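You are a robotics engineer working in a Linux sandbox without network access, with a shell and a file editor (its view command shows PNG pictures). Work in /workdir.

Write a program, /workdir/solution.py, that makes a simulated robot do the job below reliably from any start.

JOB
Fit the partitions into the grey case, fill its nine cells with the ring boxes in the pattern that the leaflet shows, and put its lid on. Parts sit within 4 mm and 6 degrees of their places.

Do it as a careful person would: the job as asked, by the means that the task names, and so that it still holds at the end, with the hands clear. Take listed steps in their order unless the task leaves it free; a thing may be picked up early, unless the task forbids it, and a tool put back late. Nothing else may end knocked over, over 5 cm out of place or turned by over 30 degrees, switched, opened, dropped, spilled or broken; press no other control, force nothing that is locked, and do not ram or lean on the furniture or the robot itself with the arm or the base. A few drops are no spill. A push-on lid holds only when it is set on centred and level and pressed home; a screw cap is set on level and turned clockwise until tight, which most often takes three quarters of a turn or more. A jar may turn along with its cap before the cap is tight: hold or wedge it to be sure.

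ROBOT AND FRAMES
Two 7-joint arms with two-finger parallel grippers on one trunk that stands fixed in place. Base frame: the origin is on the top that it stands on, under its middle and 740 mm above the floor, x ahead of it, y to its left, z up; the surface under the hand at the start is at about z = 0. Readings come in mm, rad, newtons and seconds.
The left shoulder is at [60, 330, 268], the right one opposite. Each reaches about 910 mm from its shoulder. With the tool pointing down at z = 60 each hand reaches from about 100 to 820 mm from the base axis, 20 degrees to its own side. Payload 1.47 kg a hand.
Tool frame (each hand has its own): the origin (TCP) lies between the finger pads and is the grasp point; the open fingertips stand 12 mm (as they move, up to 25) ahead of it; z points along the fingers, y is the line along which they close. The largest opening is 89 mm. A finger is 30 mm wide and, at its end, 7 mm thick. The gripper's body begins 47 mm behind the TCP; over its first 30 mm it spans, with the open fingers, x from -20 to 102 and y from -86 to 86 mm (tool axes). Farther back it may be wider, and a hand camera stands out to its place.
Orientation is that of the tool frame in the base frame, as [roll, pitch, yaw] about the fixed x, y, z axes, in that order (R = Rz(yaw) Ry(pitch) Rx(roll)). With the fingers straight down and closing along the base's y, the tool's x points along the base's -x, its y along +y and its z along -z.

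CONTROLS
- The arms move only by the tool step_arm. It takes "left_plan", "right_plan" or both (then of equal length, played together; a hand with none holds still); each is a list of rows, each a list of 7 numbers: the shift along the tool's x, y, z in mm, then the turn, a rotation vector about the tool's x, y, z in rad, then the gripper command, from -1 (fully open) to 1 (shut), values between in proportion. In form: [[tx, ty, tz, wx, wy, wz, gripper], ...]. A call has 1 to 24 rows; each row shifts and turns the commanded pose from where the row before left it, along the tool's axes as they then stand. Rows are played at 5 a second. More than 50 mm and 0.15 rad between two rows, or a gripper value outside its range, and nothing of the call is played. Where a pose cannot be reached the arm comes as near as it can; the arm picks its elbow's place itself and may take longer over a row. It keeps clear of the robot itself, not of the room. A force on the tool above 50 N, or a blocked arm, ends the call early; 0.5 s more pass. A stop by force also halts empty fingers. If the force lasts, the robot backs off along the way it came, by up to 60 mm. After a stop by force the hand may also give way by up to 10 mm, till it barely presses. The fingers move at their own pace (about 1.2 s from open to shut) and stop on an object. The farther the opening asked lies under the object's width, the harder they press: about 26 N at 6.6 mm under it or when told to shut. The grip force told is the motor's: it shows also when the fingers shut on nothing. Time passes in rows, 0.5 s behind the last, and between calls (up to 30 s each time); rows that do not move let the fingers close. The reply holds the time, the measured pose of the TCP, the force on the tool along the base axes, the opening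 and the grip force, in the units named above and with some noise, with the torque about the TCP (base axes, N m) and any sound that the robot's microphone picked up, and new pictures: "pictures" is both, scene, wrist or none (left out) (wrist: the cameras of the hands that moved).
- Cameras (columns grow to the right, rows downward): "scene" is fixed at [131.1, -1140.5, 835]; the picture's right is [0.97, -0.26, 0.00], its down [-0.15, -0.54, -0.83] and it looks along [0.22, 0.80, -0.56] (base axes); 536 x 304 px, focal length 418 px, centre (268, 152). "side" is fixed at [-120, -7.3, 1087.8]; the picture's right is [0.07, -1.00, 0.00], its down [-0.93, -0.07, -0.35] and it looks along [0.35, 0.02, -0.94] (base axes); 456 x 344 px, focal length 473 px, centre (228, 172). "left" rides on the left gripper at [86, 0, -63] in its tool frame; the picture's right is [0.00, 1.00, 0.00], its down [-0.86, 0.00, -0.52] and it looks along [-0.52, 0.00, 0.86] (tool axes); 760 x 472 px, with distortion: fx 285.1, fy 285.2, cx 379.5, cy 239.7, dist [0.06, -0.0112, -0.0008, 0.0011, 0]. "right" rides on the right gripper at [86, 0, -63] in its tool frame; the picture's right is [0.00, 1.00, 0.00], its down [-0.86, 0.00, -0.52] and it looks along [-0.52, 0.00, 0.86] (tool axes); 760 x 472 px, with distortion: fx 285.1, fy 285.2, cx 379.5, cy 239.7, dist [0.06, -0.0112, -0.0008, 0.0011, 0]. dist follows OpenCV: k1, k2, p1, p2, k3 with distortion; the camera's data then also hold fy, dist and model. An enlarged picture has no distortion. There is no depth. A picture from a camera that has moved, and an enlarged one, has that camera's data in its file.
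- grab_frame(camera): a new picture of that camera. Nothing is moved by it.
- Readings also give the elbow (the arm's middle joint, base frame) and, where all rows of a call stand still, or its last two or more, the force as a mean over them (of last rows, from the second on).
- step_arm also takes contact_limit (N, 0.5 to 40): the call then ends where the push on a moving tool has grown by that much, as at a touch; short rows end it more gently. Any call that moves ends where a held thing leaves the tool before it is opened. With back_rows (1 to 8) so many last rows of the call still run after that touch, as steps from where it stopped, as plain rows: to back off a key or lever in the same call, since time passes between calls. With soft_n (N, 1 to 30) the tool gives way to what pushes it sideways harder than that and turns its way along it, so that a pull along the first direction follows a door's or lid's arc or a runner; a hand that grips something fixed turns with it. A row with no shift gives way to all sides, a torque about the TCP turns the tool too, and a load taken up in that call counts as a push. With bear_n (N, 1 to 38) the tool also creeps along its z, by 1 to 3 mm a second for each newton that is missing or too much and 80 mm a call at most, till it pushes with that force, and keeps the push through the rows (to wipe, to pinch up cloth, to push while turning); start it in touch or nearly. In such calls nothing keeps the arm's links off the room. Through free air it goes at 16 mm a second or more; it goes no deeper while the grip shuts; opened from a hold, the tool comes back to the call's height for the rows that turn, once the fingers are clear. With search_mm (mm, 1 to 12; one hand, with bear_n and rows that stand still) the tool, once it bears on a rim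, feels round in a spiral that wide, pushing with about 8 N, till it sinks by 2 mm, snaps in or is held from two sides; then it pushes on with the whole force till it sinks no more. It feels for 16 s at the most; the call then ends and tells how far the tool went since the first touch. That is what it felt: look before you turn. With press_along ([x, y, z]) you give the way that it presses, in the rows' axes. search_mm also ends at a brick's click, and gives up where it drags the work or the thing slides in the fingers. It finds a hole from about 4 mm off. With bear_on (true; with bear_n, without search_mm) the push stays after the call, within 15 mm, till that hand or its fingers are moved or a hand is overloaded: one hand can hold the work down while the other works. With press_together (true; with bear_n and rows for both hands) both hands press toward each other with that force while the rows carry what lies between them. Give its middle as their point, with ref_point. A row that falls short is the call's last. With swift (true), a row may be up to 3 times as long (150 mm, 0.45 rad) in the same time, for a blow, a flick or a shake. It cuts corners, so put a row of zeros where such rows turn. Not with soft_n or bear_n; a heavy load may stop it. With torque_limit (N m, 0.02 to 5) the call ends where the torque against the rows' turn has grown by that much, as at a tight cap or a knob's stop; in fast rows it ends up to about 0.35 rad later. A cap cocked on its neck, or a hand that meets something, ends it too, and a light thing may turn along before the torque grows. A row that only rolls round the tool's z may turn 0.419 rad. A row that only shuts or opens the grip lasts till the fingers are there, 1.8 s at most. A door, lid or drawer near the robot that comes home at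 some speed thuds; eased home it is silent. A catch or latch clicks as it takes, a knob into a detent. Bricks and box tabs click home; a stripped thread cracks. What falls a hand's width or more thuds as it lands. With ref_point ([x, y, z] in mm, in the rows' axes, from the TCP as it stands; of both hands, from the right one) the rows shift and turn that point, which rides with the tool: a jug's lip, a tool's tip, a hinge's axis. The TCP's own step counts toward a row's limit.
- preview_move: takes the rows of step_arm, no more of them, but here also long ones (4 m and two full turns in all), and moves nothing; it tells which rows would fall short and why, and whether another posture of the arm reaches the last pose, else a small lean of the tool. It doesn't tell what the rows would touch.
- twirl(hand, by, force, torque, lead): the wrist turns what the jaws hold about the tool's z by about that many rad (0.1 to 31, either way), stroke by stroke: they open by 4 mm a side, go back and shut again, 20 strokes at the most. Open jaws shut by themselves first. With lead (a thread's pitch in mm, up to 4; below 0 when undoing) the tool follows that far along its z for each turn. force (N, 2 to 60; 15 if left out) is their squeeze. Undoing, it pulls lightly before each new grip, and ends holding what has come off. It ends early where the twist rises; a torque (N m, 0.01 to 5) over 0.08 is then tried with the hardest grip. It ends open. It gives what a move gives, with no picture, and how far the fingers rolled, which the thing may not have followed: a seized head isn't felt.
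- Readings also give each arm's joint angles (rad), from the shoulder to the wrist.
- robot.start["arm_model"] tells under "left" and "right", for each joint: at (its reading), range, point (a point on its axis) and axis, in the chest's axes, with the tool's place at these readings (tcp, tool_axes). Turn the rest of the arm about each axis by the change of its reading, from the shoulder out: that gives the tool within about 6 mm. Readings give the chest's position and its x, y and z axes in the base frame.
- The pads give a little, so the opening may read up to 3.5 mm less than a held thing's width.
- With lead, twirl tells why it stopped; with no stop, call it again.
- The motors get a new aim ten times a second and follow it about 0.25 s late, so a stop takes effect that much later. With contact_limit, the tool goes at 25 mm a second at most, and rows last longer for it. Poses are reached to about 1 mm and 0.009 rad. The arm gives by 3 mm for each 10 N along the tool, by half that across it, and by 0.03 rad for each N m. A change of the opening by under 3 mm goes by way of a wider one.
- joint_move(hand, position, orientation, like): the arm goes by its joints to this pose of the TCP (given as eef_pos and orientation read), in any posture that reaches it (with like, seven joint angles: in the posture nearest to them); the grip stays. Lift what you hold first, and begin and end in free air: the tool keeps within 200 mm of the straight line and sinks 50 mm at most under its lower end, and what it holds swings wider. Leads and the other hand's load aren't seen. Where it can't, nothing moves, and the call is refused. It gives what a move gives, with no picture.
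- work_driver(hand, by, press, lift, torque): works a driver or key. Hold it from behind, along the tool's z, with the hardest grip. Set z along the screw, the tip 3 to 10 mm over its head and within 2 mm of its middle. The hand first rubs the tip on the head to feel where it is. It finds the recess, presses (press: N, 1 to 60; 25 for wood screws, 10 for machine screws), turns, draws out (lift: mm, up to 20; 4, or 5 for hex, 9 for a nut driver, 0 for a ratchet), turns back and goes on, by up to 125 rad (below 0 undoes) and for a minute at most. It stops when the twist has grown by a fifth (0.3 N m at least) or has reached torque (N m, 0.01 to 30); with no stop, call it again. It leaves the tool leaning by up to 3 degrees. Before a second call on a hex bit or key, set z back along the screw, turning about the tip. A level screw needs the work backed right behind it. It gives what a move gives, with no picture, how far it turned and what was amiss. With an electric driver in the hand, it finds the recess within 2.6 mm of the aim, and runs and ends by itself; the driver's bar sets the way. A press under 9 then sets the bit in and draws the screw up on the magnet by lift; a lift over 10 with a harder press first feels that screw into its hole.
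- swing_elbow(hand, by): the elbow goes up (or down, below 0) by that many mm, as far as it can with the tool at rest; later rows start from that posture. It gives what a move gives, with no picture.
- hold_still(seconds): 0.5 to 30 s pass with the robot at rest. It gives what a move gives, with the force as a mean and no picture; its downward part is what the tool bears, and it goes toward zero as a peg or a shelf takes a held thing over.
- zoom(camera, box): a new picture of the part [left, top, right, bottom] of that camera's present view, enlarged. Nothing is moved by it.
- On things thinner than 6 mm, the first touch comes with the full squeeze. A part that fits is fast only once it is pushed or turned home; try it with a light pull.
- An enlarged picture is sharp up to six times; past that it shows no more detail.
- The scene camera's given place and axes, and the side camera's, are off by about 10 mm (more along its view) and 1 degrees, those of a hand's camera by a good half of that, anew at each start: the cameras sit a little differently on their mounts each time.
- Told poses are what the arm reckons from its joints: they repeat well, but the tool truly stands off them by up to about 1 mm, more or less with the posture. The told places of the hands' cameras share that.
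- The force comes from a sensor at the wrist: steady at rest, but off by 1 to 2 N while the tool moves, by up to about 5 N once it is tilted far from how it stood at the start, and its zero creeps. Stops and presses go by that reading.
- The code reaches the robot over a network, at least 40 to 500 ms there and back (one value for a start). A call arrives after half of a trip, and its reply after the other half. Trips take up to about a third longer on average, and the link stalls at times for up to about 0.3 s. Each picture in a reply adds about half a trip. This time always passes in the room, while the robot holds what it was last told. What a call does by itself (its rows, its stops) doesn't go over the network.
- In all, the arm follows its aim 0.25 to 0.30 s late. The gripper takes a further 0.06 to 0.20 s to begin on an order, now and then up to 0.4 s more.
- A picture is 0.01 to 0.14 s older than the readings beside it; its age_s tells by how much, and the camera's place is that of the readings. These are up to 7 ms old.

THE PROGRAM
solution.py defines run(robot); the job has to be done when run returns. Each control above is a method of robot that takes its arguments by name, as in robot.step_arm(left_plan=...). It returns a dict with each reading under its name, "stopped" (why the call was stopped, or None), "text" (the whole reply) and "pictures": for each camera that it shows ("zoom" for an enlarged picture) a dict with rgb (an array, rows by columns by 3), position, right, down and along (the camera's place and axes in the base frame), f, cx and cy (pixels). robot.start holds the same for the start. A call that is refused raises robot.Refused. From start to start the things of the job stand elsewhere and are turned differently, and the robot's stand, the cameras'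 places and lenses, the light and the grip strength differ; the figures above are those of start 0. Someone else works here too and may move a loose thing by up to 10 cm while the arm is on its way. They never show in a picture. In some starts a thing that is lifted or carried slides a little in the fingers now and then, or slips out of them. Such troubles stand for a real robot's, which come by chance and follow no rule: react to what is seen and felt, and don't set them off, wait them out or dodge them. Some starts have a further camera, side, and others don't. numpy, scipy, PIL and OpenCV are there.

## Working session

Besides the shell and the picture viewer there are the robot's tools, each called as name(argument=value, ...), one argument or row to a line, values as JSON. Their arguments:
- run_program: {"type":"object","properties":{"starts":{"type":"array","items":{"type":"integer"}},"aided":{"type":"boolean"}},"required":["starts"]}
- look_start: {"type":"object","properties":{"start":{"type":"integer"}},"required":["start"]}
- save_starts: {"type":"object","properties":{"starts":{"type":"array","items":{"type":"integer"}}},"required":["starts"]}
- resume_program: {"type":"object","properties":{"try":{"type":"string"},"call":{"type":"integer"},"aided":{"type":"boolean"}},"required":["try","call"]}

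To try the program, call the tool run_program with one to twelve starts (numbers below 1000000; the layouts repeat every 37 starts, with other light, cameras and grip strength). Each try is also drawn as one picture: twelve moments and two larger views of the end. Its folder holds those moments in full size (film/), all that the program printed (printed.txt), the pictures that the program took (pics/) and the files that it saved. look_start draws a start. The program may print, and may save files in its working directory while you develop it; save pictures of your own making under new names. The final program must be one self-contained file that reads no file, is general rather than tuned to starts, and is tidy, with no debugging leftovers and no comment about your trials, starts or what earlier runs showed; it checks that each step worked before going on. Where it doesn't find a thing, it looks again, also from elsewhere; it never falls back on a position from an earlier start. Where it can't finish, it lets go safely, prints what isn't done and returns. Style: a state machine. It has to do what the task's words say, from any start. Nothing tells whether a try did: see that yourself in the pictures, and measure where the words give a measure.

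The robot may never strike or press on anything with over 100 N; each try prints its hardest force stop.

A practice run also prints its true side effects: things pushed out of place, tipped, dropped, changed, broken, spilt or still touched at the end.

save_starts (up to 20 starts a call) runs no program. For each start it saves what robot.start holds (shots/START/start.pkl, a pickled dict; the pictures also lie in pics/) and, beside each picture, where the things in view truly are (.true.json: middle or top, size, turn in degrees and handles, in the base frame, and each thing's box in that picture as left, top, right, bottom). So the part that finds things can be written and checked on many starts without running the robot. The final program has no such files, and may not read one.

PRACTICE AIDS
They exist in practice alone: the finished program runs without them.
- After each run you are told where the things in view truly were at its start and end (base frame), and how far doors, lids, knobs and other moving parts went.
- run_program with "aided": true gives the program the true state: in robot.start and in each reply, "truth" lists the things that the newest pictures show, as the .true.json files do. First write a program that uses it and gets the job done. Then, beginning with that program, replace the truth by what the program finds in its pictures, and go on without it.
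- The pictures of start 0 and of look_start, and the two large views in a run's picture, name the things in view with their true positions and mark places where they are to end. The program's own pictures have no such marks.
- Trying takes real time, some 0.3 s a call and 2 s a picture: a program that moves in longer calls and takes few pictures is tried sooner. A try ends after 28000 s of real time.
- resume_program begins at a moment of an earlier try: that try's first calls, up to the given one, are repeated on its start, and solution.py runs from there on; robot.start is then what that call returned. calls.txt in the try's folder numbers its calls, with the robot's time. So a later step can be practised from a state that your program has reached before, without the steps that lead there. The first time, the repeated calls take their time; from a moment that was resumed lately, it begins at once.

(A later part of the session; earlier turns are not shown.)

```bash
cd /workdir && cat src/e_parts.py src/f_plan.py
```

```text
# ---------------------------------------------------------------- the parts and their places

# The case's frame lies on the table under its middle; x points away from the robot, y along the long side.
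CASE_HALF = np.array([85.5, 103.5])
CASE_RIM, CASE_WALL, CASE_FLOOR = 26.0, 3.0, 3.0
SLOT_X, SLOT_Y = 28.0, 34.0
HOLDER_HALF, HOLDER_TOP = np.array([96.5, 114.5]), 12.0
RACK_BED = 6.0
# A part's frame lies at its middle, with x along its length and z up. The lid is measured without its bow.
HALF = {"long": np.array([99.5, 1.5, 11.0]), "short": np.array([81.5, 1.5, 11.0]),
        "box": np.array([27.0, 20.0, 20.0]), "lid": np.array([107.0, 89.0, 14.0])}
BOW_HALF, KNOT_WIDTH = np.array([34.0, 12.0, 10.0]), 22.0
LID_SEAT = 31.0
LEAFLET_HALF_WIDTH, LEAFLET_LENGTH, LEAFLET_TOP, LEAFLET_LEAN = 210.0, 308.0, 268.0, math.radians(30)
# How far toward the camera's end a partition may be held, and the cost; from 12 on that end of a long one is in view.
OFF_CENTRE = {"long": {12: 0, 30: 1.2, 55: 2.9, 0: 2.5, -30: 4.5, -55: 6}, "short": {0: 0, 25: 2.5, -25: 4}}
# The leaflet's view from above: the far row first, each row from left to right.
PATTERN = (("blue", "green", "red"), ("cream", "yellow", "cream"), ("red", "green", "blue"))


class Part:
    def __init__(self, kind, place, colour=None):
        self.kind, self.pose, self.colour = kind, place, colour
        self.half = HALF[kind]
        self.seen_from = 0.0

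    def __str__(self):
        return {"box": f"{self.colour} ring box", "lid": "lid"}.get(self.kind, f"{self.kind} partition")

    def overlaps(self, other):
        """Whether two sightings are too near each other to be of two parts."""
        alike = self.kind == other.kind or {self.kind, other.kind} == {"long", "short"}
        return alike and bool((np.abs(apply(inverse(self.pose), other.pose[:3, 3])) < self.half + 11).all())

    @property
    def blocks(self):
        blocks = [(self.pose, self.half)]
        if self.kind == "lid":
            blocks.append((self.pose @ pose(UP * (self.half[2] + BOW_HALF[2])), BOW_HALF))
        return blocks


class Seat:
    """Where one part belongs, in the case's frame."""

    def __init__(self, kind, x, y, z, yaw, colour=None):
        self.kind, self.colour, self.local = kind, colour, flat_pose(x, y, z, yaw)
        self.part = None
        self.tries = self.searches = 0

    def __str__(self):
        return f"{Part(self.kind, None, self.colour)} at ({self.local[0, 3]:.0f}, {self.local[1, 3]:.0f}) in the case"

    def takes(self, part):
        return (part.kind, part.colour) == (self.kind, self.colour)


def seats_in_order():
    """The leaflet's steps: long partitions, short partitions, the three rows, the lid."""
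    across, level = math.pi / 2, CASE_FLOOR + HALF["long"][2]
    seats = [Seat("long", x, 0, level, across) for x in (SLOT_X, -SLOT_X)]
    seats += [Seat("short", 0, y, level, 0) for y in (SLOT_Y, -SLOT_Y)]
    for row, colours in enumerate(PATTERN):
        seats += [Seat("box", 2 * SLOT_X * (1 - row), 2 * SLOT_Y * (1 - column), CASE_FLOOR + HALF["box"][2],
                       across, colour) for column, colour in enumerate(colours)]
    return seats + [Seat("lid", 0, 0, LID_SEAT, across)]


class Grasp:
    """A way to hold a part: the TCP's pose in the part's frame, and the openings round it."""

    def __init__(self, local, width, play, cost):
        self.local, self.width, self.cost = local, width, cost
        self.opening, self.release = width + 2 * play, width + (5 if width > 30 else min(play, 7))

    def squared(self, held):
        """A part's pose in the tool frame once the shut fingers have centred it and turned it square to them."""
        meant = inverse(self.local)
        return pose(held[:3, 3] * (1, 0, 1), rot(rotvec(held[:3, :3] @ meant[:3, :3].T) * (0, 1, 0)) @ meant[:3, :3])


def pinch(yaw, lean, along, lowest, width):
    """The TCP's pose with the fingertips' lower corner at the height lowest and their middle near along."""
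    turn = tool_down(yaw, lean)
    tip = turn[:, 0] * along * (1, 1, 0) + UP * (lowest + 15 * abs(math.sin(lean)))
    return pose(tip - turn[:, 2] * (tip_reach(width) - 6) + UP * 6 * math.cos(lean), turn)


def grasps_for(part):
    """Upright grasps first; the tool leans only about the line along which the fingers close."""
    found = []
    leans = [math.radians(degrees) for degrees in (0, -14, 14, -26, 26, -36, 36)]
    for yaw, lean in itertools.product((0, math.pi), leans):
        if part.kind == "box":
            for turn, width, cost in ((0, 2 * part.half[1], 0), (math.pi / 2, 2 * part.half[0], 1.0)):
                for depth, play, worse in ((14.5, 8, 0), (14.5, 4, 1.5), (6.2, 4, 2.5)):
                    found.append(Grasp(pinch(yaw + turn, lean, 0, part.half[2] - depth, width), width, play,
                                       cost + worse + 5 * abs(lean)))
        elif part.kind == "lid":
            found.append(Grasp(pinch(yaw, lean, 0, part.half[2] + 2.5, KNOT_WIDTH), KNOT_WIDTH, 9, 8 * abs(lean)))
        else:
            for along, worse in OFF_CENTRE[part.kind].items():
                found.append(Grasp(pinch(yaw, lean, along, -3 if abs(along) < 20 else -1, 3), 3, 5.5, worse + 6 * abs(lean)))
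    return found


def tray_blocks(place, half, wall, top):
    return [(place @ pose((x, y, 0)), np.array([half_x, half_y, top]))
            for x, y, half_x, half_y in frame_patch(*(half - wall), wall)]


def frame_patch(half_x, half_y, width):
    """The four rectangles (x, y, half x, half y) of a band that lies round a rectangle."""
    return [(side * (half_x + width / 2), 0, width / 2, half_y + width) for side in (1, -1)] + [
        (0, side * (half_y + width / 2), half_x, width / 2) for side in (1, -1)]


class Table:
    """What is known of the things on the table."""

    def __init__(self):
        self.case = None
        self.leaflet = None
        self.reach = np.full(2, -math.inf)
        self.fence = math.inf
        self.parts = []
        self.seats = seats_in_order()

    def walls(self):
        """Blocks for all that lies ahead of and to the left of the table top that has been seen, and behind the robot."""
        far, left = np.maximum(self.reach, (450, 440))
        return [(pose((0, left + 500, 0)), np.array([3000, 500, 3000]))] + [
            (pose((x, 0, 0)), np.array([500, 3000, 3000])) for x in (far + 500, -800)]

    def leaflet_blocks(self):
        slab = np.array([85, LEAFLET_HALF_WIDTH, LEAFLET_LENGTH / 2])
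        return [] if self.leaflet is None else [(self.leaflet @ pose(matrix=rot((0, LEAFLET_LEAN, 0))) @ pose(slab * (1, 0, 1)), slab)]

    def stands(self):
        """Blocks for the leaflet, and for whatever may stand in the neighbouring workplace beyond the fence."""
        if self.case is None:
            return self.leaflet_blocks()
        return self.leaflet_blocks() + [(pose((self.case[0, 3] + 610, self.fence - 500, 0)), np.array([500, 500, LEAFLET_TOP]))]

    def things(self, without=None):
        """Blocks for the table top and the low things on it."""
        blocks = [(pose(-UP * 100), np.array([3000, 3000, 100]))]
        if self.case is not None:
            blocks += tray_blocks(self.case, CASE_HALF, CASE_WALL, CASE_RIM) + [(self.case, np.r_[CASE_HALF, CASE_FLOOR])]
            blocks += tray_blocks(self.case, HOLDER_HALF, 10.0, HOLDER_TOP)
        return blocks + [block for part in self.parts if part is not without for block in part.blocks]

    def set_case(self, place):
        """The parts that sit in the case go with it."""
        if self.case is not None:
            place = turned_like(place, self.case)
            for seat in self.seats:
                if seat.part:
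                    seat.part.pose = place @ inverse(self.case) @ seat.part.pose
        self.case = place
        self.fence = min(self.fence, place[1, 3] - 400)

    def in_case(self, point):
        return bool((np.abs(apply(inverse(self.case), point)[:2]) < CASE_HALF).all())

    def seat_of(self, part):
        return next((seat for seat in self.seats if seat.part is part), None)

    def forget(self, part):
        if self.seat_of(part):
            self.seat_of(part).part = None
        self.parts = [other for other in self.parts if other is not part]

    def note(self, found):
        """Takes in parts that were just seen; each takes the place of what was thought to stand there."""
        for new in found:
            rivals = [old for old in self.parts if old.overlaps(new)]
            if any(new.seen_from > max(old.seen_from + 60, 260) for old in rivals):
                continue
            old = next((old for old in rivals if str(old) == str(new)), None)
            for other in rivals:
                if other is not old:
                    self.forget(other)
            if old is None:
                self.parts.append(new)
                self.fence = min(self.fence, new.pose[1, 3] - np.abs(new.pose[1, :3]) @ new.half - 30)
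            elif not self.seat_of(old) or apart(old.pose, new.pose)[0] > 6:
                old.pose, old.seen_from = turned_like(new.pose, old.pose), new.seen_from
                if self.seat_of(old):
                    self.seat_of(old).part = None


# ---------------------------------------------------------------- planning a transfer

HOVER = 75.0


def space_for(arm, other, table, opening=None, without=None, other_joints=None):
    other_joints = other.joints if other_joints is None else other_joints
    balls = np.vstack([part[0] for part in all_balls(other.chain, other_joints, hull_balls(other.width))])
    return Space(arm.chain, arm.width if opening is None else opening, arm.load,
                 table.walls(), table.stands(), table.things(without), balls)


def shaft(space, low, height, near=None):
    """A posture at that height over a pose from which the tool can go straight down to it, as (cost, joints)."""
    best = math.inf, None
    for cost, joints in space.best_postures(low, near):
        way = [joints if cost < best[0] else None]
        for fraction in (0.33, 0.67, 1.0):
            if way[-1] is not None:
                way.append(space.chain.follow(way[-1], raised(low, height * fraction)))
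        if way[-1] is not None:
            crowding = space.crowding(np.array(way))
            best = min(best, (cost + crowding.max() - crowding[0], way[-1]), key=lambda option: option[0])
    return best


def finger_gap(tool_pose, openings, blocks):
    """Least gap between the tool and the blocks on its way straight down to a pose."""
    balls = np.vstack([tool_balls(opening) for opening in openings])
    return block_gap(np.array([moved_balls(raised(tool_pose, height), balls) for height in (0, 10, 20, 35, 60)]), blocks).min()


def stand_cost(table, tool_pose, opening):
    gap = finger_gap(tool_pose, (opening,), table.stands())
    return max(0.0, 30 - gap) / 10 if gap > 6 else math.inf


class Transfer:
    """One arm takes one part, with one grasp, to one pose."""

    def __init__(self, cost, arm, part, grasp, goal, over_part, over_goal):
        self.cost, self.arm, self.part, self.grasp, self.goal = cost, arm, part, grasp, goal
        self.over_part, self.over_goal = over_part, over_goal
        self.origin = part.pose

    @property
    def attempt(self):
        return self.arm, self.origin @ self.grasp.local, self.grasp.opening


def failures(shunned, arm, pick, opening):
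    """How often that arm has failed with much the same pick."""
    return sum(who is arm and wide == opening and np.allclose(apart(where, pick), 0, atol=(6, 0.15))
               for who, where, wide in shunned)


def best_transfer(arms, table, part, goals, shunned, limit=math.inf):
    """The best way to bring the part to one of the poses, or None.

    The first arm is preferred, the idle one is taken as parked, and picks that keep going wrong cost more."""
    best, around = None, table.things(without=part)
    for grasp in sorted(grasps_for(part), key=lambda grasp: grasp.cost):
        if grasp.cost + 1.5 > limit:
            break
        pick = part.pose @ grasp.local
        gap = finger_gap(pick, (grasp.opening, grasp.width), around)
        base = grasp.cost + max(0.0, 4 - gap) / 3 + stand_cost(table, pick, grasp.opening)
        if gap < 0.8 or base + 1.5 > limit:
            continue
        drops = [(goal, goal @ grasp.local) for goal in goals if finger_gap(goal @ grasp.local, (grasp.width,), around) > 0.5]
        for swap, (arm, other) in zip((0.0, 0.8), itertools.permutations(arms)):
            extra = swap + 2 * max(0, failures(shunned, arm, pick, grasp.opening) - 1)
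            if not drops or not arm.calibrated or base + extra + 1.5 > limit:
                continue
            space = space_for(arm, other, table, grasp.opening, part, other.parking)
            start_cost, start = shaft(space, pick, HOVER)
            for goal, drop in drops:
                cost = base + extra + start_cost + stand_cost(table, drop, grasp.release)
                if cost + 0.7 < limit:
                    end_cost, end = shaft(space, drop, HOVER * 0.7, start)
                    if cost + end_cost < limit:
                        limit = cost + end_cost
                        best = Transfer(limit, arm, part, grasp, goal, start, end)
    return best


def both_ways(goal):
    return [goal, goal @ flat_pose(0, 0, 0, math.pi)]


def viewpoint(arm, other, table, point, height, yaws, aside=0.0):
    """A posture from which the camera has the point in the part of its picture that the fingers leave free.

    Gives (cost, joints); the tool leans only if the arm would be cramped otherwise."""
    space = space_for(arm, other, table, other_joints=other.parking)
    best = math.inf, None
    for lean, yaw in itertools.product((0.0, 0.3, -0.25, 0.55), yaws):
        turn = tool_down(yaw, lean)
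        sight = turn @ (-0.35, 0, 1)
        eye = point + sight * (height + 63 - point[2]) / sight[2] + turn[:, 1] * aside
        target = pose(eye - turn @ arm.mount[:3, 3], turn)
        if (best[0] > 7 * abs(lean) + 1 and not hidden(eye, point[None], table.leaflet_blocks())[0]
                and block_gap(moved_balls(target, tool_balls(arm.width)), table.things() + table.stands()) > 30):
            for cost, joints in space.best_postures(target, arm.joints, 1):
                best = min(best, (cost + 7 * abs(lean), joints), key=lambda option: option[0])
    return best
```

```bash
cd /workdir && cat src/m_job.py
```

```text
# ---------------------------------------------------------------- the job

ALL_ROUND = np.radians(np.arange(0, 360, 45))
CLEARANCE = 9.0
BARRED = 12  # a pick that the robot's guard forbids counts as so many failures
IN_HOLDER = np.array([3.0, 3.0, 1.5, 0.004, 0.004, 0.01])


class Job:
    """The state machine. Each state is a method that gives the next one; after a Trouble, recover takes over."""

    def __init__(self, robot):
        readings = dict(robot.start)
        self.robot = robot
        self.arms = [Arm(robot, name, readings) for name in ("right", "left")]  # the one in use comes first
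        self.table = Table()
        self.survey = None
        self.room_views = []
        self.seat, self.transfer = None, None
        self.held = None  # the pose of the part in the hand, in the tool frame
        self.shunned = []
        self.troubles = 0

    def run(self):
        state = self.find_case
        while state is not None:
            try:
                state = state()
            except Exception as trouble:
                print(f"{state.__name__}: {trouble}")
                self.troubles += 1
                state = self.recover if self.troubles < 40 else self.finish
                if self.troubles > 43:
                    break
        left = [str(seat) for seat in self.table.seats if seat.part is None]
        print("Not done: " + "; ".join(left) if left else "The case is packed and its lid is on.")

    # ------------------------------------------------------------ what the states use

    @property
    def arm(self):
        return self.arms[0]

    def use(self, arm):
        """Gets the other arm out of the way."""
        self.arms.sort(key=lambda other: other is not arm)
        self.park(self.arms[1])

    def park(self, arm):
        if np.abs(arm.joints - arm.parking).max() > 0.3:
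            self.travel(arm, arm.parking)

    def travel(self, arm, joints):
        carried = self.transfer.part if self.held is not None else None
        for retry in range(4):
            space = space_for(arm, self.arms[self.arm is arm], self.table, without=carried)
            way = space.route(arm.joints, joints, retry) or []
            try:
                for leg in [leg for a, b in zip([arm.joints] + way, way) for leg in arm.legs(a, b)]:
                    if not arm.joint_move(leg):
                        raise Trouble(f"the {arm.name} arm was stopped on its way")
                    if np.abs(arm.joints - leg).max() > 0.5:
                        break
            except self.robot.Refused:
                continue
            if apart(arm.pose, arm.chain.tool(joints))[0] < 10:
                return
        raise Trouble(f"no way was found for the {arm.name} arm")

    def look(self):
        return View(self.robot.grab_frame(camera=self.arm.name)["pictures"][self.arm.name], self.arm)

    def look_from_above(self, point, heights=(240, 170, 320), arms=None):
        """A view of the point by the arm that gets there more easily; None if neither does."""
        best = math.inf, None, None
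        for (rank, height), (arm, other) in itertools.product(enumerate(heights), itertools.permutations(self.arms)):
            extra = 1.5 * rank + 2 * (arm is not self.arm)
            if arm in (arms or self.calibrated) and best[0] > extra + 1:
                cost, joints = viewpoint(arm, other, self.table, point, height, ALL_ROUND)
                best = min(best, (cost + extra, arm, joints), key=lambda option: option[0])
        if best[1] is None:
            return None
        self.use(best[1])
        self.travel(*best[1:])
        return self.look()

    @property
    def calibrated(self):
        return [arm for arm in self.arms if arm.calibrated]

    def note_room(self, views):
        """Finds the walls and the leaflet; views of a calibrated camera count for more."""
        self.room_views += views
        doubt = [0 if view.arm.calibrated else 1 for view in self.room_views]
        self.table.reach = np.max([table_reach(view) - 20 * less for view, less in zip(self.room_views, doubt)], 0)
        feet = [(*find_leaflet(view, self.table.reach[0]), less) for view, less in zip(self.room_views, doubt)]
        self.table.leaflet = max(feet, key=lambda foot: foot[0] * (1 - 0.15 * foot[2]))[1]
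        for arm in self.arms:
            arm.choose_parking(self.table.walls())

    def note_parts(self, view, kinds=tuple(HALF)):
        self.survey.note(view)
        self.table.reach = np.maximum(self.table.reach, table_reach(view))
        found = parts_in(view, self.table, view.eye, min(520, 1.5 * view.eye[2]), kinds)
        self.table.note(found)
        return found

    def note_case(self, view, blocks=()):
        """Measures the case anew where enough of its rim shows; its holder leaves it little play."""
        tall = [block for part in self.table.parts if part.kind == "box" for block in part.blocks]
        fit = Fit([view], case_edges, view.arm.case, IN_HOLDER, (6, 3, 2), tall + list(blocks))
        if fit.quality(25) > 0.6:
            self.table.set_case(levelled(fit.pose @ pose(UP * CASE_RIM), 0))
        return fit.quality(25) > 0.6

    def measure(self, view, part, near=True):
        """The pose of a part that should stand where it was last seen, or None."""
        if part.kind == "box":
            found = [box for box in find_boxes(view, Sheet(part.pose[:3, 3] * (1, 1, 0), 35, 1.5), part.pose[2, 3])
                     if box.colour == part.colour and apart(box.pose, part.pose)[0] < 25]
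            if not found:
                return None
            place = resting(view, found[0].pose, part.half, part.half[2] + CASE_FLOOR * self.table.in_case(part.pose[:3, 3]))
        elif part.kind == "lid":
            place = fit_lid(view, part.pose, (5, 5, 5, 0.03, 0.03, 0.03))
            place = None if place is None else resting(view, place, part.half, part.half[2])
        else:
            place = fit_partition(view, part.kind, part.pose, (4, 3, 0, 0, 0, 0.02))
        return None if place is None else turned_like(place, part.pose)

    def measure_held(self, view):
        """The pose of the part in the hand: it can have slid along the pads and turned between them."""
        part, expected = self.transfer.part, view.tool @ self.held
        closing = np.abs(view.tool[:3, 1] @ expected[:3, :3]) > 0.7
        loose = np.r_[np.where(closing, 1.0, 4.0), np.where(closing, 0.06, 0.012)]
        if part.kind == "box":
            return fit_held_box(view, part.colour, expected, loose)
        if part.kind == "lid":
            return fit_lid(view, expected, loose)
        return fit_partition(view, part.kind, expected, (4, 1, 0, 0, 0, 0.015))

    def check_grip(self):
        if abs(self.arm.width - self.transfer.grasp.width + 0.5) > min(4.0, 0.6 * self.transfer.grasp.width):
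            raise Trouble(f"the {self.transfer.part} is not between the fingers")

    def lose(self, part):
        self.survey.suspect(part.pose[:3, 3])
        self.table.forget(part)

    def goal(self):
        """Where the part in the hand is to go, by the newest measure of the case."""
        return turned_like(self.table.case @ self.seat.local, self.transfer.goal)

    def tool_for(self, place):
        return place @ inverse(self.held)

    def lower(self, *places, limit):
        """Takes the held part through the poses and on till it is felt to stand; tells how high above the last it is."""
        self.arm.glide(*map(self.tool_for, places), self.tool_for(raised(places[-1], -12)), step=4, contact_limit=limit)
        self.check_grip()
        return (self.arm.pose @ self.held)[2, 3] - places[-1][2, 3]

    def let_go(self):
        arm, transfer = self.arm, self.transfer
        if self.held is not None:
            transfer.part.pose = arm.pose @ self.held
        self.held, arm.load = None, arm.load[:0]
        arm.grip(transfer.grasp.release)
        arm.glide(raised(arm.aim, 60), step=15)

    def in_place(self, seat, place):
        off = inverse(self.table.case @ seat.local) @ turned_like(place, self.table.case @ seat.local)
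        slack = 1 + 0.08 * min(seat.tries, 4)
        height, tilt = {"box": (3.0, 0.07), "lid": (3.0, 0.03)}.get(seat.kind, (4.0, 0.045))
        return (np.linalg.norm(off[:2, 3]) < 2.7 * slack and abs(off[2, 3]) < height * slack
                and abs(yaw_of(off)) < 0.075 * slack and tilt_of(off) < tilt * slack)

    # ------------------------------------------------------------ states: getting to know the table

    def find_case(self):
        views = [View(self.robot.start["pictures"][arm.name], arm) for arm in self.arms]
        self.note_room(views)
        fit = find_case(views, least=45)
        for x, y in ((330, 0), (330, 300), (330, -250), (330, 520), (520, 150), (150, 150)):
            if fit is None:
                view = self.look_from_above(np.array([x, y, 0.0]), (360, 420), self.arms)
                if view is not None:
                    self.note_room([view])
                    fit = find_case([view])
        if fit is None:
            print("The case was not found.")
            return self.finish
        self.table.set_case(fit.start)
        self.survey = Survey(self.table)
        return self.calibrate

    def calibrate(self):
        """Each camera looks at the case from several sides to learn how it truly sits on its hand."""
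        for arm in [arm for arm in self.arms if not arm.calibrated]:
            middle = self.table.case[:3, 3] + UP * CASE_RIM
            views, fits = [], []
            for yaw, aside, height in ((0, -85, 260), (0, 85, 260), (math.pi / 2, 0, 235), (-math.pi / 2, 0, 235)):
                other = self.arms[self.arm is arm]
                cost, joints = viewpoint(arm, other, self.table, middle, height, yaw + np.array([0, -0.35, 0.35]), aside)
                if joints is not None:
                    self.use(arm)
                    self.travel(arm, joints)
                    views.append(self.look())
                    fits += [fit for fit in [find_case(views[-1:])] if fit is not None]
            if len(fits) >= 3 - (self.troubles > 2):
                joint = calibrate(fits)
                arm.calibrated = joint.quality(150) > 0.7
                if arm.calibrated:
                    arm.case = joint.pose
                    self.table.set_case(joint.pose)
                    self.note_room(views[:2])
                    for view in views:
                        self.note_parts(view)
                else:
                    arm.mount_error = np.zeros(6)
        if not self.calibrated:
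            raise Trouble("no camera got enough views of the case")
        return self.choose

    def search(self):
        self.seat.searches += 1
        view = self.look_from_above(self.survey.next_spot(self.seat))
        if view is not None:
            self.note_parts(view)
        return self.choose

    # ------------------------------------------------------------ states: one part

    def choose(self):
        """Plans the next part in the leaflet's order; one that makes trouble waits for the others of its kind."""
        open_seats = [seat for seat in self.table.seats if seat.part is None]
        stage = [seat for seat in open_seats if seat.kind == open_seats[0].kind and seat.tries < 10 and seat.searches < 14]
        for self.seat in sorted(stage, key=lambda seat: seat.tries // 3):
            self.transfer = None
            loose = [part for part in self.table.parts if self.seat.takes(part) and not self.table.seat_of(part)]
            goal = self.table.case @ self.seat.local
            near = [part for part in loose if apart(part.pose, goal)[0] < 28]
            if near and self.in_place(self.seat, near[0].pose):
                self.seat.part = near[0]
                return self.choose
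            for part in near or loose:
                limit = self.transfer.cost if self.transfer else math.inf
                self.transfer = best_transfer(self.arms, self.table, part, both_ways(goal), self.shunned, limit) or self.transfer
            if self.transfer:
                return self.inspect if self.seat.kind == "lid" else self.approach
            if self.seat.searches < 3:
                return self.search
        return self.search if stage else self.finish

    def inspect(self):
        """Before the lid goes on: are all nine boxes still in their places?"""
        self.use(self.transfer.arm)
        unchecked = [seat for seat in self.table.seats if seat.kind == "box"]
        for height in (170, 230):
            view = self.look_from_above(self.table.case[:3, 3] + UP * CASE_RIM, (height, 290), [self.arm]) if unchecked else None
            if view is not None:
                self.note_case(view)
                for seat in list(unchecked):
                    place = self.measure(view, seat.part)
                    if place is not None:
                        unchecked.remove(seat)
                        seat.part.pose = place
                        seat.part = seat.part if self.in_place(seat, place) else None
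        for seat in unchecked:
            self.lose(seat.part)
        return self.approach if all(seat.part for seat in self.table.seats if seat.kind != "lid") else self.choose

    def approach(self):
        """Goes over the part and makes sure of where it and its neighbours stand."""
        transfer, part = self.transfer, self.transfer.part
        self.use(transfer.arm)
        if abs(self.arm.opening - transfer.grasp.opening) > 0.5:
            self.arm.grip(transfer.grasp.opening)
        if failures(self.shunned, *transfer.attempt) < BARRED and not self.arm.may_reach(part.pose @ transfer.grasp.local):
            self.shunned += [transfer.attempt] * BARRED
            return self.choose
        self.travel(self.arm, transfer.over_part)
        view = self.look()
        place = self.measure(view, part)
        if place is None:
            self.lose(part)
        self.note_parts(view, ("box", part.kind) if place is None else ("box",))
        if place is None:
            raise Trouble(f"the {part} is not where it was")
        part.pose, part.seen_from = place, np.linalg.norm(place[:3, 3] - view.eye)
        distance, angle = apart(place, transfer.origin)
        pick, grasp = place @ transfer.grasp.local, transfer.grasp
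        if distance > 10 or angle > 0.15 or finger_gap(pick, (grasp.opening, grasp.width), self.table.things(part)) < 0.5:
            raise Trouble(f"the {part} or its neighbour stands otherwise than was thought")
        return self.reach

    def reach(self):
        """Lowers the open fingers round the part, and looks whether it is still there."""
        arm, part = self.arm, self.transfer.part
        pick = part.pose @ self.transfer.grasp.local
        if not arm.glide(raised(pick, 40), pick, step=10, contact_limit=6):
            raise Trouble(f"the fingers did not get down to the {part}")
        if self.table.in_case(part.pose[:3, 3]):
            return self.grasp
        view = self.look()
        place = fit_held_box(view, part.colour, part.pose, (3, 3, 0, 0, 0, 0.05)) if part.kind == "box" else self.measure(view, part)
        if place is None and self.seat.tries < 2 or place is not None and not np.allclose(apart(place, part.pose), 0, atol=(3.5, 0.1)):
            raise Trouble(f"the {part} is no longer between the fingers")
        return self.grasp

    def grasp(self):
        arm, transfer = self.arm, self.transfer
        arm.grip(0)
        self.check_grip()
        transfer.origin = transfer.part.pose
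        self.held = transfer.grasp.squared(inverse(arm.pose) @ transfer.part.pose)
        arm.load = moved_balls(self.held, block_balls(transfer.part.half))
        lifted = arm.glide(raised(arm.aim, 62), step=10, contact_limit=15)
        self.check_grip()
        if not lifted:
            raise Trouble(f"the {transfer.part} did not come up freely")
        return self.carry

    def carry(self):
        self.travel(self.arm, self.transfer.over_goal)
        self.check_grip()
        return self.line_up

    def line_up(self):
        """Holds the part just over its place and measures both in one picture, till they are in line."""
        part = self.transfer.part
        height = {"box": 43, "lid": 25}.get(part.kind, CASE_RIM - CASE_FLOOR) + CLEARANCE
        for _ in range(3):
            hover = self.tool_for(raised(self.goal(), height))
            if not self.arm.glide(hover, step=10, contact_limit=6):
                raise Trouble(f"the {part} could not be brought over its place")
            view = self.look()
            place = self.measure_held(view)
            if place is not None:
                self.held = inverse(view.tool) @ place
            part.pose = view.tool @ self.held
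            if part.kind != "lid":
                self.note_case(view, part.blocks)
            if np.allclose(apart(self.tool_for(raised(self.goal(), height)), hover), 0, atol=(5, 0.06)):
                break
        return {"box": self.set_box, "lid": self.set_lid}.get(part.kind, self.set_partition)

    def set_partition(self):
        """One end goes in first, clear of its wall; pushed toward that wall, the other end clears its own.

        If an end stays up on the rim, the partition is slid along till it is felt to touch a wall."""
        half, goal = self.transfer.part.half, self.goal()
        low_end = -1 if self.seat.tries % 2 else 1

        def entry(along, height, slope):
            return goal @ pose((low_end * along, 0, height - half[2]), rot((0, low_end * slope / half[0], 0))) @ pose(UP * half[2])

        rim = CASE_RIM - CASE_FLOOR
        gap = self.lower(entry(-1.4, rim + CLEARANCE, 4.5), entry(-1.4, rim - 1, 4.5), entry(0.7, rim - 1, 4.5),
                         entry(0.7, rim - 7, 0), entry(0, rim - 10, 0), goal, limit=8)
        for along in (4, -4):
            if 3 < gap < rim - 6:
                self.arm.glide(self.tool_for(entry(along, gap + 1, 0)), step=0.7, contact_limit=6)
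                felt = (inverse(goal) @ self.arm.pose @ self.held)[0, 3] * low_end - 0.5 * np.sign(along)
                gap = self.lower(entry(felt, gap, 0), entry(felt, 0, 0), limit=10)
        return self.release if gap < rim - 6 else self.try_again

    def set_box(self):
        return self.release if self.lower(raised(self.goal(), 30), self.goal(), limit=5) < 6 else self.try_again

    def set_lid(self):
        return self.release if self.lower(raised(self.goal(), 18), self.goal(), limit=16) < 3 else self.try_again

    def try_again(self):
        """The part stopped short of its place: up again, still held, for a new look."""
        self.seat.tries += 1
        if self.seat.tries % 4 == 0:
            raise Trouble(f"the {self.transfer.part} does not go into its place")
        self.arm.glide(raised(self.arm.aim, 20), step=10)
        return self.line_up

    def release(self):
        self.let_go()
        return self.verify

    def verify(self):
        """Looks whether the part sits in its place; if not, it is taken up again from where it is."""
        part, goal = self.transfer.part, self.goal()
        part.pose = goal
        if part.kind in ("long", "short"):
            aside = (self.table.case[:3, 3] - goal[:3, 3]) * (1, 1, 0)
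            self.arm.glide(shifted(self.arm.aim, 60 * aside / np.linalg.norm(aside)), step=20)
        view = self.look()
        if part.kind != "lid":
            self.note_case(view)
        place = self.measure(view, part) if part.kind in ("box", "lid") else fit_seated_partition(view, part.kind, self.goal())
        if place is None:
            self.lose(part)
            raise Trouble(f"the {part} is not to be seen in its place")
        part.pose = place
        if not self.in_place(self.seat, place):
            raise Trouble(f"the {part} does not sit right")
        self.seat.part = part
        return self.choose

    # ------------------------------------------------------------ states: trouble, and the end

    def recover(self):
        """Frees the hand: a part that is still held goes back to where it was taken from, a lost one is looked for."""
        if not self.calibrated:
            return self.calibrate if self.survey else self.find_case
        arm, transfer, lost = self.arm, self.transfer, False
        if transfer is not None:
            self.seat.tries += 1
            self.shunned.append(transfer.attempt)
        if self.held is not None and arm.width < 0.4 * transfer.grasp.width:
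            transfer.part.pose, lost = transfer.origin, self.carried_off()
            if lost:
                self.table.forget(transfer.part)
                self.survey.suspect(arm.pose[:3, 3])
            self.held, arm.load = None, arm.load[:0]
        if self.held is not None:
            self.put_back()
        elif arm.pose[2, 3] < 100:
            if transfer is not None and arm.opening < transfer.grasp.width:
                arm.grip(transfer.grasp.opening)
            arm.glide(raised(arm.aim, 125 - arm.pose[2, 3]), step=15)
        return self.search if lost else self.choose

    def carried_off(self):
        return np.linalg.norm((self.arm.pose @ self.held - self.transfer.origin)[:2, 3]) > 15

    def put_back(self):
        arm, transfer = self.arm, self.transfer
        if self.carried_off():
            arm.glide(raised(arm.aim, max(5, 115 - arm.pose[2, 3])), step=10)
            self.travel(arm, transfer.over_part)
        self.lower(raised(transfer.origin, min(40, (arm.pose @ self.held - transfer.origin)[2, 3])), transfer.origin, limit=5)
        self.let_go()

    def finish(self):
        if self.held is not None:
            if self.troubles > 41:
                self.lower(levelled(self.arm.pose @ self.held, self.transfer.part.half[2]), limit=5)
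                self.let_go()
            else:
                self.put_back()
        for arm in self.arms:
            self.park(arm)
        return None


def run(robot):
    Job(robot).run()
```

```bash
cd /workdir && cat src/g_view.py src/h_fit.py src/i_see.py
```

```text
# ---------------------------------------------------------------- pictures

# The tints of each material, from its sheen to its shade.
TINTS = {"table": [(-0.14, -0.15), (-0.19, -0.18)], "grey": [(0.0, 0.0), (0.02, -0.02)],
         "cream": [(0.05, -0.12), (0.05, -0.18)], "card": [(0.12, -0.24), (0.15, -0.33), (0.17, -0.42)],
         "wood": [(0.16, -0.08), (0.22, -0.14), (0.36, -0.22)], "red": [(0.5, 0.08), (0.9, 0.12)],
         "green": [(-0.4, -0.23), (-0.7, -0.33)], "blue": [(-0.14, 0.28), (-0.35, 0.5)],
         "yellow": [(0.21, -0.8), (0.23, -1.2)]}
BOX_COLOURS = sorted({colour for row in PATTERN for colour in row})


def tint_of(rgb):
    """Red and blue against green, as logarithms: the same in light and in shade."""
    level = np.log(rgb + 3.0)
    return level[..., ::2] - level[..., 1:2]


def share(rgb, *materials):
    """From 0 to 1: how surely each colour is that of one of the materials."""
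    tint = tint_of(rgb)
    red, blue = tint[..., 0], tint[..., 1]
    own, rest = (np.sqrt(functools.reduce(np.minimum, [
        (red - r) ** 2 + (blue - b) ** 2 for name, tints in TINTS.items() if (name in materials) == chosen
        for r, b in tints])) for chosen in (True, False))
    return np.clip(0.5 + (rest - own) / (rest + own + 1e-6), 0, 1)


def white_balance(rgb):
    """Gains that give the green table top its usual tint."""
    small = cv2.resize(rgb, None, fx=0.25, fy=0.25, interpolation=cv2.INTER_AREA).reshape(-1, 3)
    tint = tint_of(small.astype(float))
    green = (np.abs(tint.mean(1) + 0.25) < 0.16) & (tint[:, 0] < -0.02) & (small[:, 1] > 40)
    red, blue = np.exp(np.array(TINTS["table"][0]) - np.median(tint[green], 0)) if green.mean() > 0.02 else (1, 1)
    return np.array([red, 1, blue], np.float32)


class View:
    """A picture of a hand camera, with where it was taken from."""

    def __init__(self, picture, arm):
        if arm.gains is None:
            arm.gains = white_balance(picture["rgb"])
        self.arm, self.width = arm, arm.width
        self.rgb = cv2.GaussianBlur(picture["rgb"].astype(np.float32) * arm.gains, (0, 0), 0.7)
        self.rgb *= 100 / max(10.0, np.median(self.rgb[::4, ::4, 1]))
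        self.told = camera_pose(picture)
        self.tool = self.told @ inverse(arm.mount)
        self.focal = np.array([picture["f"], picture.get("fy", picture["f"])])
        self.centre = np.array([picture["cx"], picture["cy"]])
        self.dist = np.array(picture.get("dist", np.zeros(5)), float)

    @property
    def camera(self):
        return self.told @ nudge(self.arm.mount_error)

    @property
    def eye(self):
        return self.camera[:3, 3]

    def pixels(self, points, camera=None):
        """Where the points show; far outside the picture for those that are behind or beside the camera."""
        local = apply(inverse(self.camera if camera is None else camera), points)
        depth = np.maximum(local[..., 2], 1e-3)
        x, y = local[..., 0] / depth, local[..., 1] / depth
        square = np.minimum(x * x + y * y, 3.0)
        k1, k2, p1, p2, k3 = self.dist
        gain = 1 + square * (k1 + square * (k2 + square * k3))
        x, y = np.clip(x, -3, 3), np.clip(y, -3, 3)
        return np.stack([x * gain + 2 * p1 * x * y + p2 * (square + 2 * x * x),
                         y * gain + 2 * p2 * x * y + p1 * (square + 2 * y * y)], -1) * self.focal + self.centre

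    def rays(self, pixels):
        matrix = np.array([[self.focal[0], 0, self.centre[0]], [0, self.focal[1], self.centre[1]], [0, 0, 1]])
        flat = cv2.undistortPoints(np.asarray(pixels, float).reshape(-1, 1, 2), matrix, self.dist)[:, 0]
        return np.column_stack([flat, np.ones(len(flat))]) @ self.camera[:3, :3].T

    def on_level(self, pixels, z):
        """Where the pixels' rays meet the level z; nan for those that do not go down."""
        rays = self.rays(pixels)
        return self.eye + rays * ((z - self.eye[2]) / np.where(rays[:, 2] < -0.05, rays[:, 2], np.nan))[:, None]

    def clear(self):
        """1 where the picture shows something other than the hand's own fingers."""
        balls = moved_balls(self.tool, hull_balls(self.width)[:8] + (0, 0, 0, 8))
        near = np.zeros(self.rgb.shape[:2], np.uint8)
        for ball, pixel in zip(balls, self.pixels(balls[:, :3])):
            radius = self.focal[0] * 1.5 * ball[3] / np.linalg.norm(ball[:3] - self.eye)
            cv2.circle(near, tuple(int(value) for value in pixel), int(radius), 1, -1)
        smooth = cv2.blur(self.rgb, (3, 3))
        brightest = smooth.max(2)
        dark = (brightest < 52) & (brightest - smooth.min(2) < 5 + 0.1 * brightest)
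        fingers = cv2.morphologyEx(near & dark, cv2.MORPH_CLOSE, np.ones((3, 3)))
        return 1 - cv2.dilate(cv2.morphologyEx(fingers, cv2.MORPH_OPEN, np.ones((5, 5))), np.ones((5, 5))).astype(np.float32)

    def at(self, pixels):
        """The colours at an array of pixels, and which of them are in clear view."""
        grid = pixels.reshape(-1, pixels.shape[-2], 2).astype(np.float32)
        colours = cv2.remap(self.rgb, grid, None, cv2.INTER_LINEAR).reshape(pixels.shape[:-1] + (3,))
        return colours, cv2.remap(self.clear, grid, None, cv2.INTER_LINEAR).reshape(pixels.shape[:-1]) > 0.99

    def sample(self, points):
        return self.at(self.pixels(points))

    def steepness(self, points):
        """The sine of the angle at which the camera looks down on the points."""
        return (self.eye[2] - points[..., 2]) / np.linalg.norm(points - self.eye, axis=-1)


class Sheet:
    """A grid on a level plane: rows run along x, columns along y."""

    def __init__(self, centre, half, step):
        self.step = step
        offsets = [np.arange(-h, h + 0.01, step) for h in np.broadcast_to(half, 2)]
        self.points = np.stack([*np.meshgrid(*offsets, indexing="ij"), np.zeros([len(o) for o in offsets])], -1) + centre

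    def peaks(self, score, least, spacing):
        """Row and column of the local maxima, the highest first."""
        size = int(spacing / self.step) | 1
        found = np.argwhere((score >= cv2.dilate(score, np.ones((size, size)))) & (score > least))
        return [tuple(cell) for cell in found[np.argsort(-score[tuple(found.T)])]]

    def layers(self, views, z, *cues):
        """What each cue says of the plane at height z, from the view that sees each cell most steeply; 0 where unseen."""
        points = self.points + UP * z
        colours, steepest = np.zeros(points.shape, np.float32), np.full(points.shape[:2], 0.4)
        for view in views:
            seen, clear = view.sample(points)
            steep = view.steepness(points) * clear
            colours[steep > steepest] = seen[steep > steepest]
            steepest = np.maximum(steep, steepest)
        return [(cue(colours) * (steepest > 0.4)).astype(np.float32) for cue in cues]

    def match(self, patches, yaws, least, spacing):
        """Places where a pattern fits, as (score, pose), the best first.

        A patch is a layer, a weight and rectangles (x, y, half x, half y) over which the layer's mean is taken."""
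        reach = max(math.hypot(abs(x) + half_x, abs(y) + half_y) for _, _, parts in patches for x, y, half_x, half_y in parts)
        offsets = Sheet((0, 0, 0), self.step * math.ceil(reach / self.step), self.step).points
        scores = []
        for yaw in yaws:
            local, total = offsets @ rot((0, 0, yaw)), 0
            for layer, weight, parts in patches:
                kernel = sum(np.clip(0.5 + (half_x - np.abs(local[..., 0] - x)) / self.step, 0, 1)
                             * np.clip(0.5 + (half_y - np.abs(local[..., 1] - y)) / self.step, 0, 1)
                             for x, y, half_x, half_y in parts)
                total = total + cv2.filter2D(layer, -1, weight * kernel / kernel.sum(), borderType=cv2.BORDER_CONSTANT)
            scores.append(total)
        best, turn = np.max(scores, 0), np.argmax(scores, 0)
        return [(best[cell], flat_pose(*self.points[cell], yaws[turn[cell]])) for cell in self.peaks(best, least, spacing)]


# ---------------------------------------------------------------- fitting edges

class Edge:
    """A straight edge in a thing's frame. Across it, toward out, its cue falls; with no cue any step counts.

    For a thin line the cue falls to both sides."""

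    def __init__(self, a, b, out, cue, spacing=5.0, weight=1.0, thin=False):
        a, b = np.asarray(a, float), np.asarray(b, float)
        self.along = (b - a) / np.linalg.norm(b - a)
        trim = min(2.5, 0.35 * np.linalg.norm(b - a)) * self.along
        self.points = line_points(a + trim, b - trim, spacing)
        self.out, self.cue, self.weight, self.thin = np.asarray(out, float), cue, weight, thin

    def strength(self, colours, span):
        inner, middle, outer = slice(None, -2 * span), slice(span, -span), slice(2 * span, None)
        level = colours if self.cue is None else self.cue(colours)
        if self.thin:
            return level[:, middle] - np.maximum(level[:, inner], level[:, outer])
        level = cv2.blur(level, (2 * span - 3, 1))
        fall = level[:, inner] - level[:, outer]
        return np.linalg.norm(fall, axis=2) / 2 if self.cue is None else fall

    def find(self, view, place, reach, blocks):
        """For the points in clear view: the points, the pixels of the nearby step (nan for none), the normals."""
        points = apply(place, self.points)
        pixels, ahead, beside = view.pixels(points + np.array([(0, 0, 0), self.along, self.out])[:, None] @ place[:3, :3].T)
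        tangents = (ahead - pixels) / np.maximum(np.linalg.norm(ahead - pixels, axis=1, keepdims=True), 1e-6)
        normals = tangents[:, ::-1] * (1, -1)
        normals *= np.sign(((beside - pixels) * normals).sum(1, keepdims=True))
        span = 6 if self.thin else max(2, reach // 2)
        offsets = np.arange(-2 * reach - span - 1, 2 * reach + span + 2) / 2
        lanes = np.array([-1.0, 0.0, 1.0])[:, None, None, None] * tangents[:, None]
        colours, clear = view.at(pixels[:, None] + normals[:, None] * offsets[:, None] + lanes)
        clear, offsets = clear.all(0), offsets[span:-span]
        clear = clear[:, :-2 * span] & clear[:, 2 * span:]
        strength = self.strength(colours.mean(0), span)
        peak = (strength * clear * np.exp(-0.5 * (offsets / reach) ** 2))[:, 1:-1].argmax(1) + 1
        before, top, after = (strength[np.arange(len(peak)), peak + i] for i in (-1, 0, 1))
        offset = offsets[peak] + np.clip(0.25 * (before - after) / np.minimum(before - 2 * top + after, -1e-6), -1, 1)
        found = pixels + normals * np.where((top > 5) & (top > 0.97 * np.maximum(before, after)), offset, np.nan)[:, None]
        shown = clear[:, len(offsets) // 2] & ~hidden(view.eye, points, blocks)
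        return self.points[shown], found[shown], normals[shown]


def hidden(eye, points, blocks):
    """Which points lie behind one of the blocks, or close beside its outline."""
    result = np.zeros(len(points), bool)
    for place, half in blocks:
        start = apply(inverse(place), eye)
        rays = apply(inverse(place), points) - start + 1e-9
        low, high = (-half - 1.5 - start) / rays, (half + 1.5 - start) / rays
        enter, leave = np.minimum(low, high).max(1), np.maximum(low, high).min(1)
        result |= (enter < leave) & (enter < 0.97) & (leave > 0)
    return result


class Fit:
    """The pose at which a model's edges fall on those in the pictures.

    model(eye) gives the edges to be seen from a point of the thing's frame. loose tells how far the pose may be off
    along and about its own axes, and blocks what may stand in the way."""

    MOUNT_LOOSE = np.array([6.0, 6.0, 6.0, 0.012, 0.012, 0.012])

    def __init__(self, views, model, start, loose, reaches=(8, 4, 2), blocks=()):
        self.views, self.model, self.start, self.loose, self.blocks = views, model, start, np.asarray(loose, float), blocks
        self.pose, self.change, self.found = start, np.zeros(6), []
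        for reach in reaches:
            self.search(reach)
            self.solve(max(0.5, reach / 5))

    def search(self, reach):
        self.found = [(view, edge, *edge.find(view, self.pose, reach, self.blocks))
                      for view in self.views for edge in self.model(apply(inverse(self.pose), view.eye))]

    def solve(self, scale, calibrate=False):
        """Moves the pose, and with calibrate also the camera on its hand, to suit the steps that were found."""
        arm, batches = self.views[0].arm, []
        spread = np.r_[self.loose, self.MOUNT_LOOSE * calibrate]
        values, free = np.r_[self.change, arm.mount_error], spread > 0
        for view in self.views:
            columns = [np.concatenate(column) for column in zip(*(
                (points, pixels, normals, np.full(len(points), edge.weight))
                for source, edge, points, pixels, normals in self.found if source is view))]
            batches.append((view, *(column[np.isfinite(columns[1][:, 0])] for column in columns)))

        def misses(scaled):
            values[free] = scaled * spread[free]
            place, parts = self.start @ nudge(values[:6]), [scaled]
            for view, points, pixels, normals, weights in batches:
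                miss = ((view.pixels(apply(place, points), view.told @ nudge(values[6:])) - pixels) * normals).sum(1)
                parts.append(weights * np.sign(miss) * np.sqrt(np.log1p((miss / scale) ** 2)))
            return np.concatenate(parts)

        best = least_squares(misses, values[free] / spread[free], method="lm", xtol=1e-3, ftol=1e-4, max_nfev=200)
        values[free] = best.x * spread[free]
        self.pose, self.change, arm.mount_error = self.start @ nudge(values[:6]), values[:6], values[6:]

    def support(self, chosen=lambda edge: True, within=1.5):
        """Of the chosen edges: how many points have a step where the model puts them, and how many are in view."""
        hits = shown = 0
        for view, edge, points, pixels, normals in self.found:
            if chosen(edge) and len(points):
                miss = ((view.pixels(apply(self.pose, points)) - pixels) * normals).sum(1)
                hits, shown = hits + int((np.abs(miss) < within).sum()), shown + len(points)
        return hits, shown

    def quality(self, least=10, **options):
        """The share of the edges in view that fit; it counts as if at least so many points were in view."""
        hits, shown = self.support(**options)
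        return hits / max(shown, least)


def calibrate(fits):
    """Finds how a camera truly sits on its hand from the fits of one thing in several views; gives the joint fit."""
    joint = Fit([fit.views[0] for fit in fits], fits[0].model, fits[0].start, ON_TABLE, (), fits[0].blocks)
    for fit in fits:
        turn = inverse(joint.pose) @ fit.pose
        flip = np.array([-1, -1, 1]) if turn[0, 0] < 0 else 1
        joint.found += [(view, edge, points * flip, pixels, normals) for view, edge, points, pixels, normals in fit.found]
    joint.solve(20.0, calibrate=True)
    for reach in (3, 2, 2):
        joint.solve(1.0, calibrate=True)
        joint.search(reach)
    joint.solve(0.5, calibrate=True)
    return joint


def of(*materials):
    return lambda rgb: 40 * share(rgb, *materials)


def mix(red, green, blue):
    return lambda rgb: rgb @ np.array([red, green, blue], np.float32)


def ring(corners, cue, sign=1, **options):
    """The edges of a level polygon round the origin whose corners run anticlockwise."""
    return [Edge(a, b, sign * np.cross(b - a, UP) / np.linalg.norm(b - a), cue, **options)
            for a, b in zip(corners, np.roll(corners, -1, 0))]


def outline(half, cue, eye):
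    """The edges of a block that stand against the background; very short ones count more."""
    edges, axes = [], np.eye(3)
    for i, side_j, side_k in itertools.product(range(3), (1, -1), (1, -1)):
        j, k = (i + 1) % 3, (i + 2) % 3
        if (side_j * eye[j] > half[j]) != (side_k * eye[k] > half[k]):
            corner = side_j * axes[j] + side_k * axes[k]
            edges.append(Edge((corner - axes[i]) * half, (corner + axes[i]) * half, corner, cue,
                              weight=2.5 if half[i] < 2 else 1.0))
    return edges


# ---------------------------------------------------------------- finding things

ON_TABLE = np.array([15.0, 15.0, 0, 0, 0, 0.15])


def paper(rgb):
    return share(rgb, "grey", "cream") * np.clip((rgb[..., 1] - 70) / 30, 0, 1)


def signed(cue):
    return lambda rgb: 2 * cue(rgb) - 1


def bare_table(rgb):
    return (np.abs(tint_of(rgb) - np.mean(TINTS["table"], 0)).max(-1) < 0.075) * (rgb[..., 1] > 25) * 1.0


def sheet_under(views, step, reach=520):
    eyes = np.array([view.eye for view in views]) * (1, 1, 0)
    return Sheet((eyes.max(0) + eyes.min(0)) / 2, (eyes.max(0) - eyes.min(0))[:2] / 2 + reach, step)


def table_reach(view):
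    """How far ahead and to the left bare table top is seen: there is no wall before that."""
    small = cv2.resize(view.rgb, None, fx=0.5, fy=0.5, interpolation=cv2.INTER_AREA)
    bare = cv2.morphologyEx(bare_table(cv2.blur(small, (3, 3))).astype(np.uint8), cv2.MORPH_OPEN, np.ones((7, 7)))
    points = view.on_level(np.argwhere(bare)[:, ::-1] * 2 + 0.5, 0) if bare.any() else np.zeros((0, 3))
    points = points[np.linalg.norm(points - view.eye, axis=1) < 2.6 * view.eye[2]]
    return np.sort(points[:, :2], 0)[-12] if len(points) > 100 else np.full(2, -math.inf)


def case_edges(eye):
    """The outer edge of the rim, but not where the wall under it shows as a sliver that would blur it."""
    edges = ring(rectangle(*CASE_HALF, CASE_RIM), mix(0, 0, 1), spacing=7)
    return [edge for edge in edges if not 0.012 < (eye - edge.points[0]) @ edge.out / (eye[2] - CASE_RIM) < 0.12 + eye[2] / 1500]


def fit_case(view, start, loose, blocks=()):
    """First by the border of its grey, which nothing inside the case can mimic, then by the rim's edge."""
    border = ring(rectangle(*CASE_HALF, CASE_RIM), of("grey", "cream"), spacing=10)
    rough = Fit([view], lambda eye: border, start, loose, (26, 12, 6), blocks)
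    return Fit([view], case_edges, rough.pose, loose, (6, 3, 2), blocks)


def find_case(views, least=70):
    """The empty case, with at least so many points of its rim in view: a pale floor in a wooden holder on the table."""
    sheet = sheet_under(views, 4.0)
    pale, = sheet.layers(views, CASE_RIM / 2, signed(paper))
    wood, bare = sheet.layers(views, HOLDER_TOP, lambda rgb: share(rgb, "wood"), signed(bare_table))
    patches = [(pale, 1.0, [(0, 0, *(CASE_HALF - 10))]), (wood, 1.0, frame_patch(*CASE_HALF, 12)),
               (bare, 0.5, frame_patch(*(HOLDER_HALF + 4), 12))]
    for _, place in sheet.match(patches, np.radians(np.arange(-84, 91, 6)), 0.7, 150)[:3]:
        view = min(views, key=lambda view: np.linalg.norm(view.pixels(place[:3, 3]) - view.centre + (0, 60)))
        for leeway in (1.0, 0.2):
            fit = fit_case(view, place, ON_TABLE + leeway * np.array([0, 0, 8, 0.01, 0.01, 0]))
            if fit.quality(least) > 0.7:
                fit.start = flat_pose(*place_on_level(view, fit.pose, 0), wrap(yaw_of(fit.pose), math.pi))
                return fit
    return None


def place_on_level(view, place, z):
    """The point at height z on the line from the camera through the pose."""
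    return view.eye + (place[:3, 3] - view.eye) * (z - view.eye[2]) / (place[2, 3] - view.eye[2])


def find_leaflet(view, far_wall):
    """The foot of the leaflet's stand, as (score, pose): bare table in front and at both sides, paper behind."""
    sheet = sheet_under([view], 4.0)
    pale, bare = sheet.layers([view], 0, signed(paper), signed(bare_table))
    half = LEAFLET_HALF_WIDTH
    patches = [(pale, 1.0, [(12, 0, 10, half)]), (pale, -0.5, [(-7, 0, 5, half)]), (bare, 0.3, [(-12, 0, 10, half)]),
               (pale, 0.3, [(8, side * (half - 12), 6, 10) for side in (1, -1)]),
               (pale, -0.3, [(6, side * (half + 16), 6, 10) for side in (1, -1)])]
    found = sheet.match(patches, np.radians(np.arange(-24, 25, 2)), 1.2, 300)
    return next((foot for foot in found if foot[1][0, 3] < far_wall - 80), (0.0, None))
```

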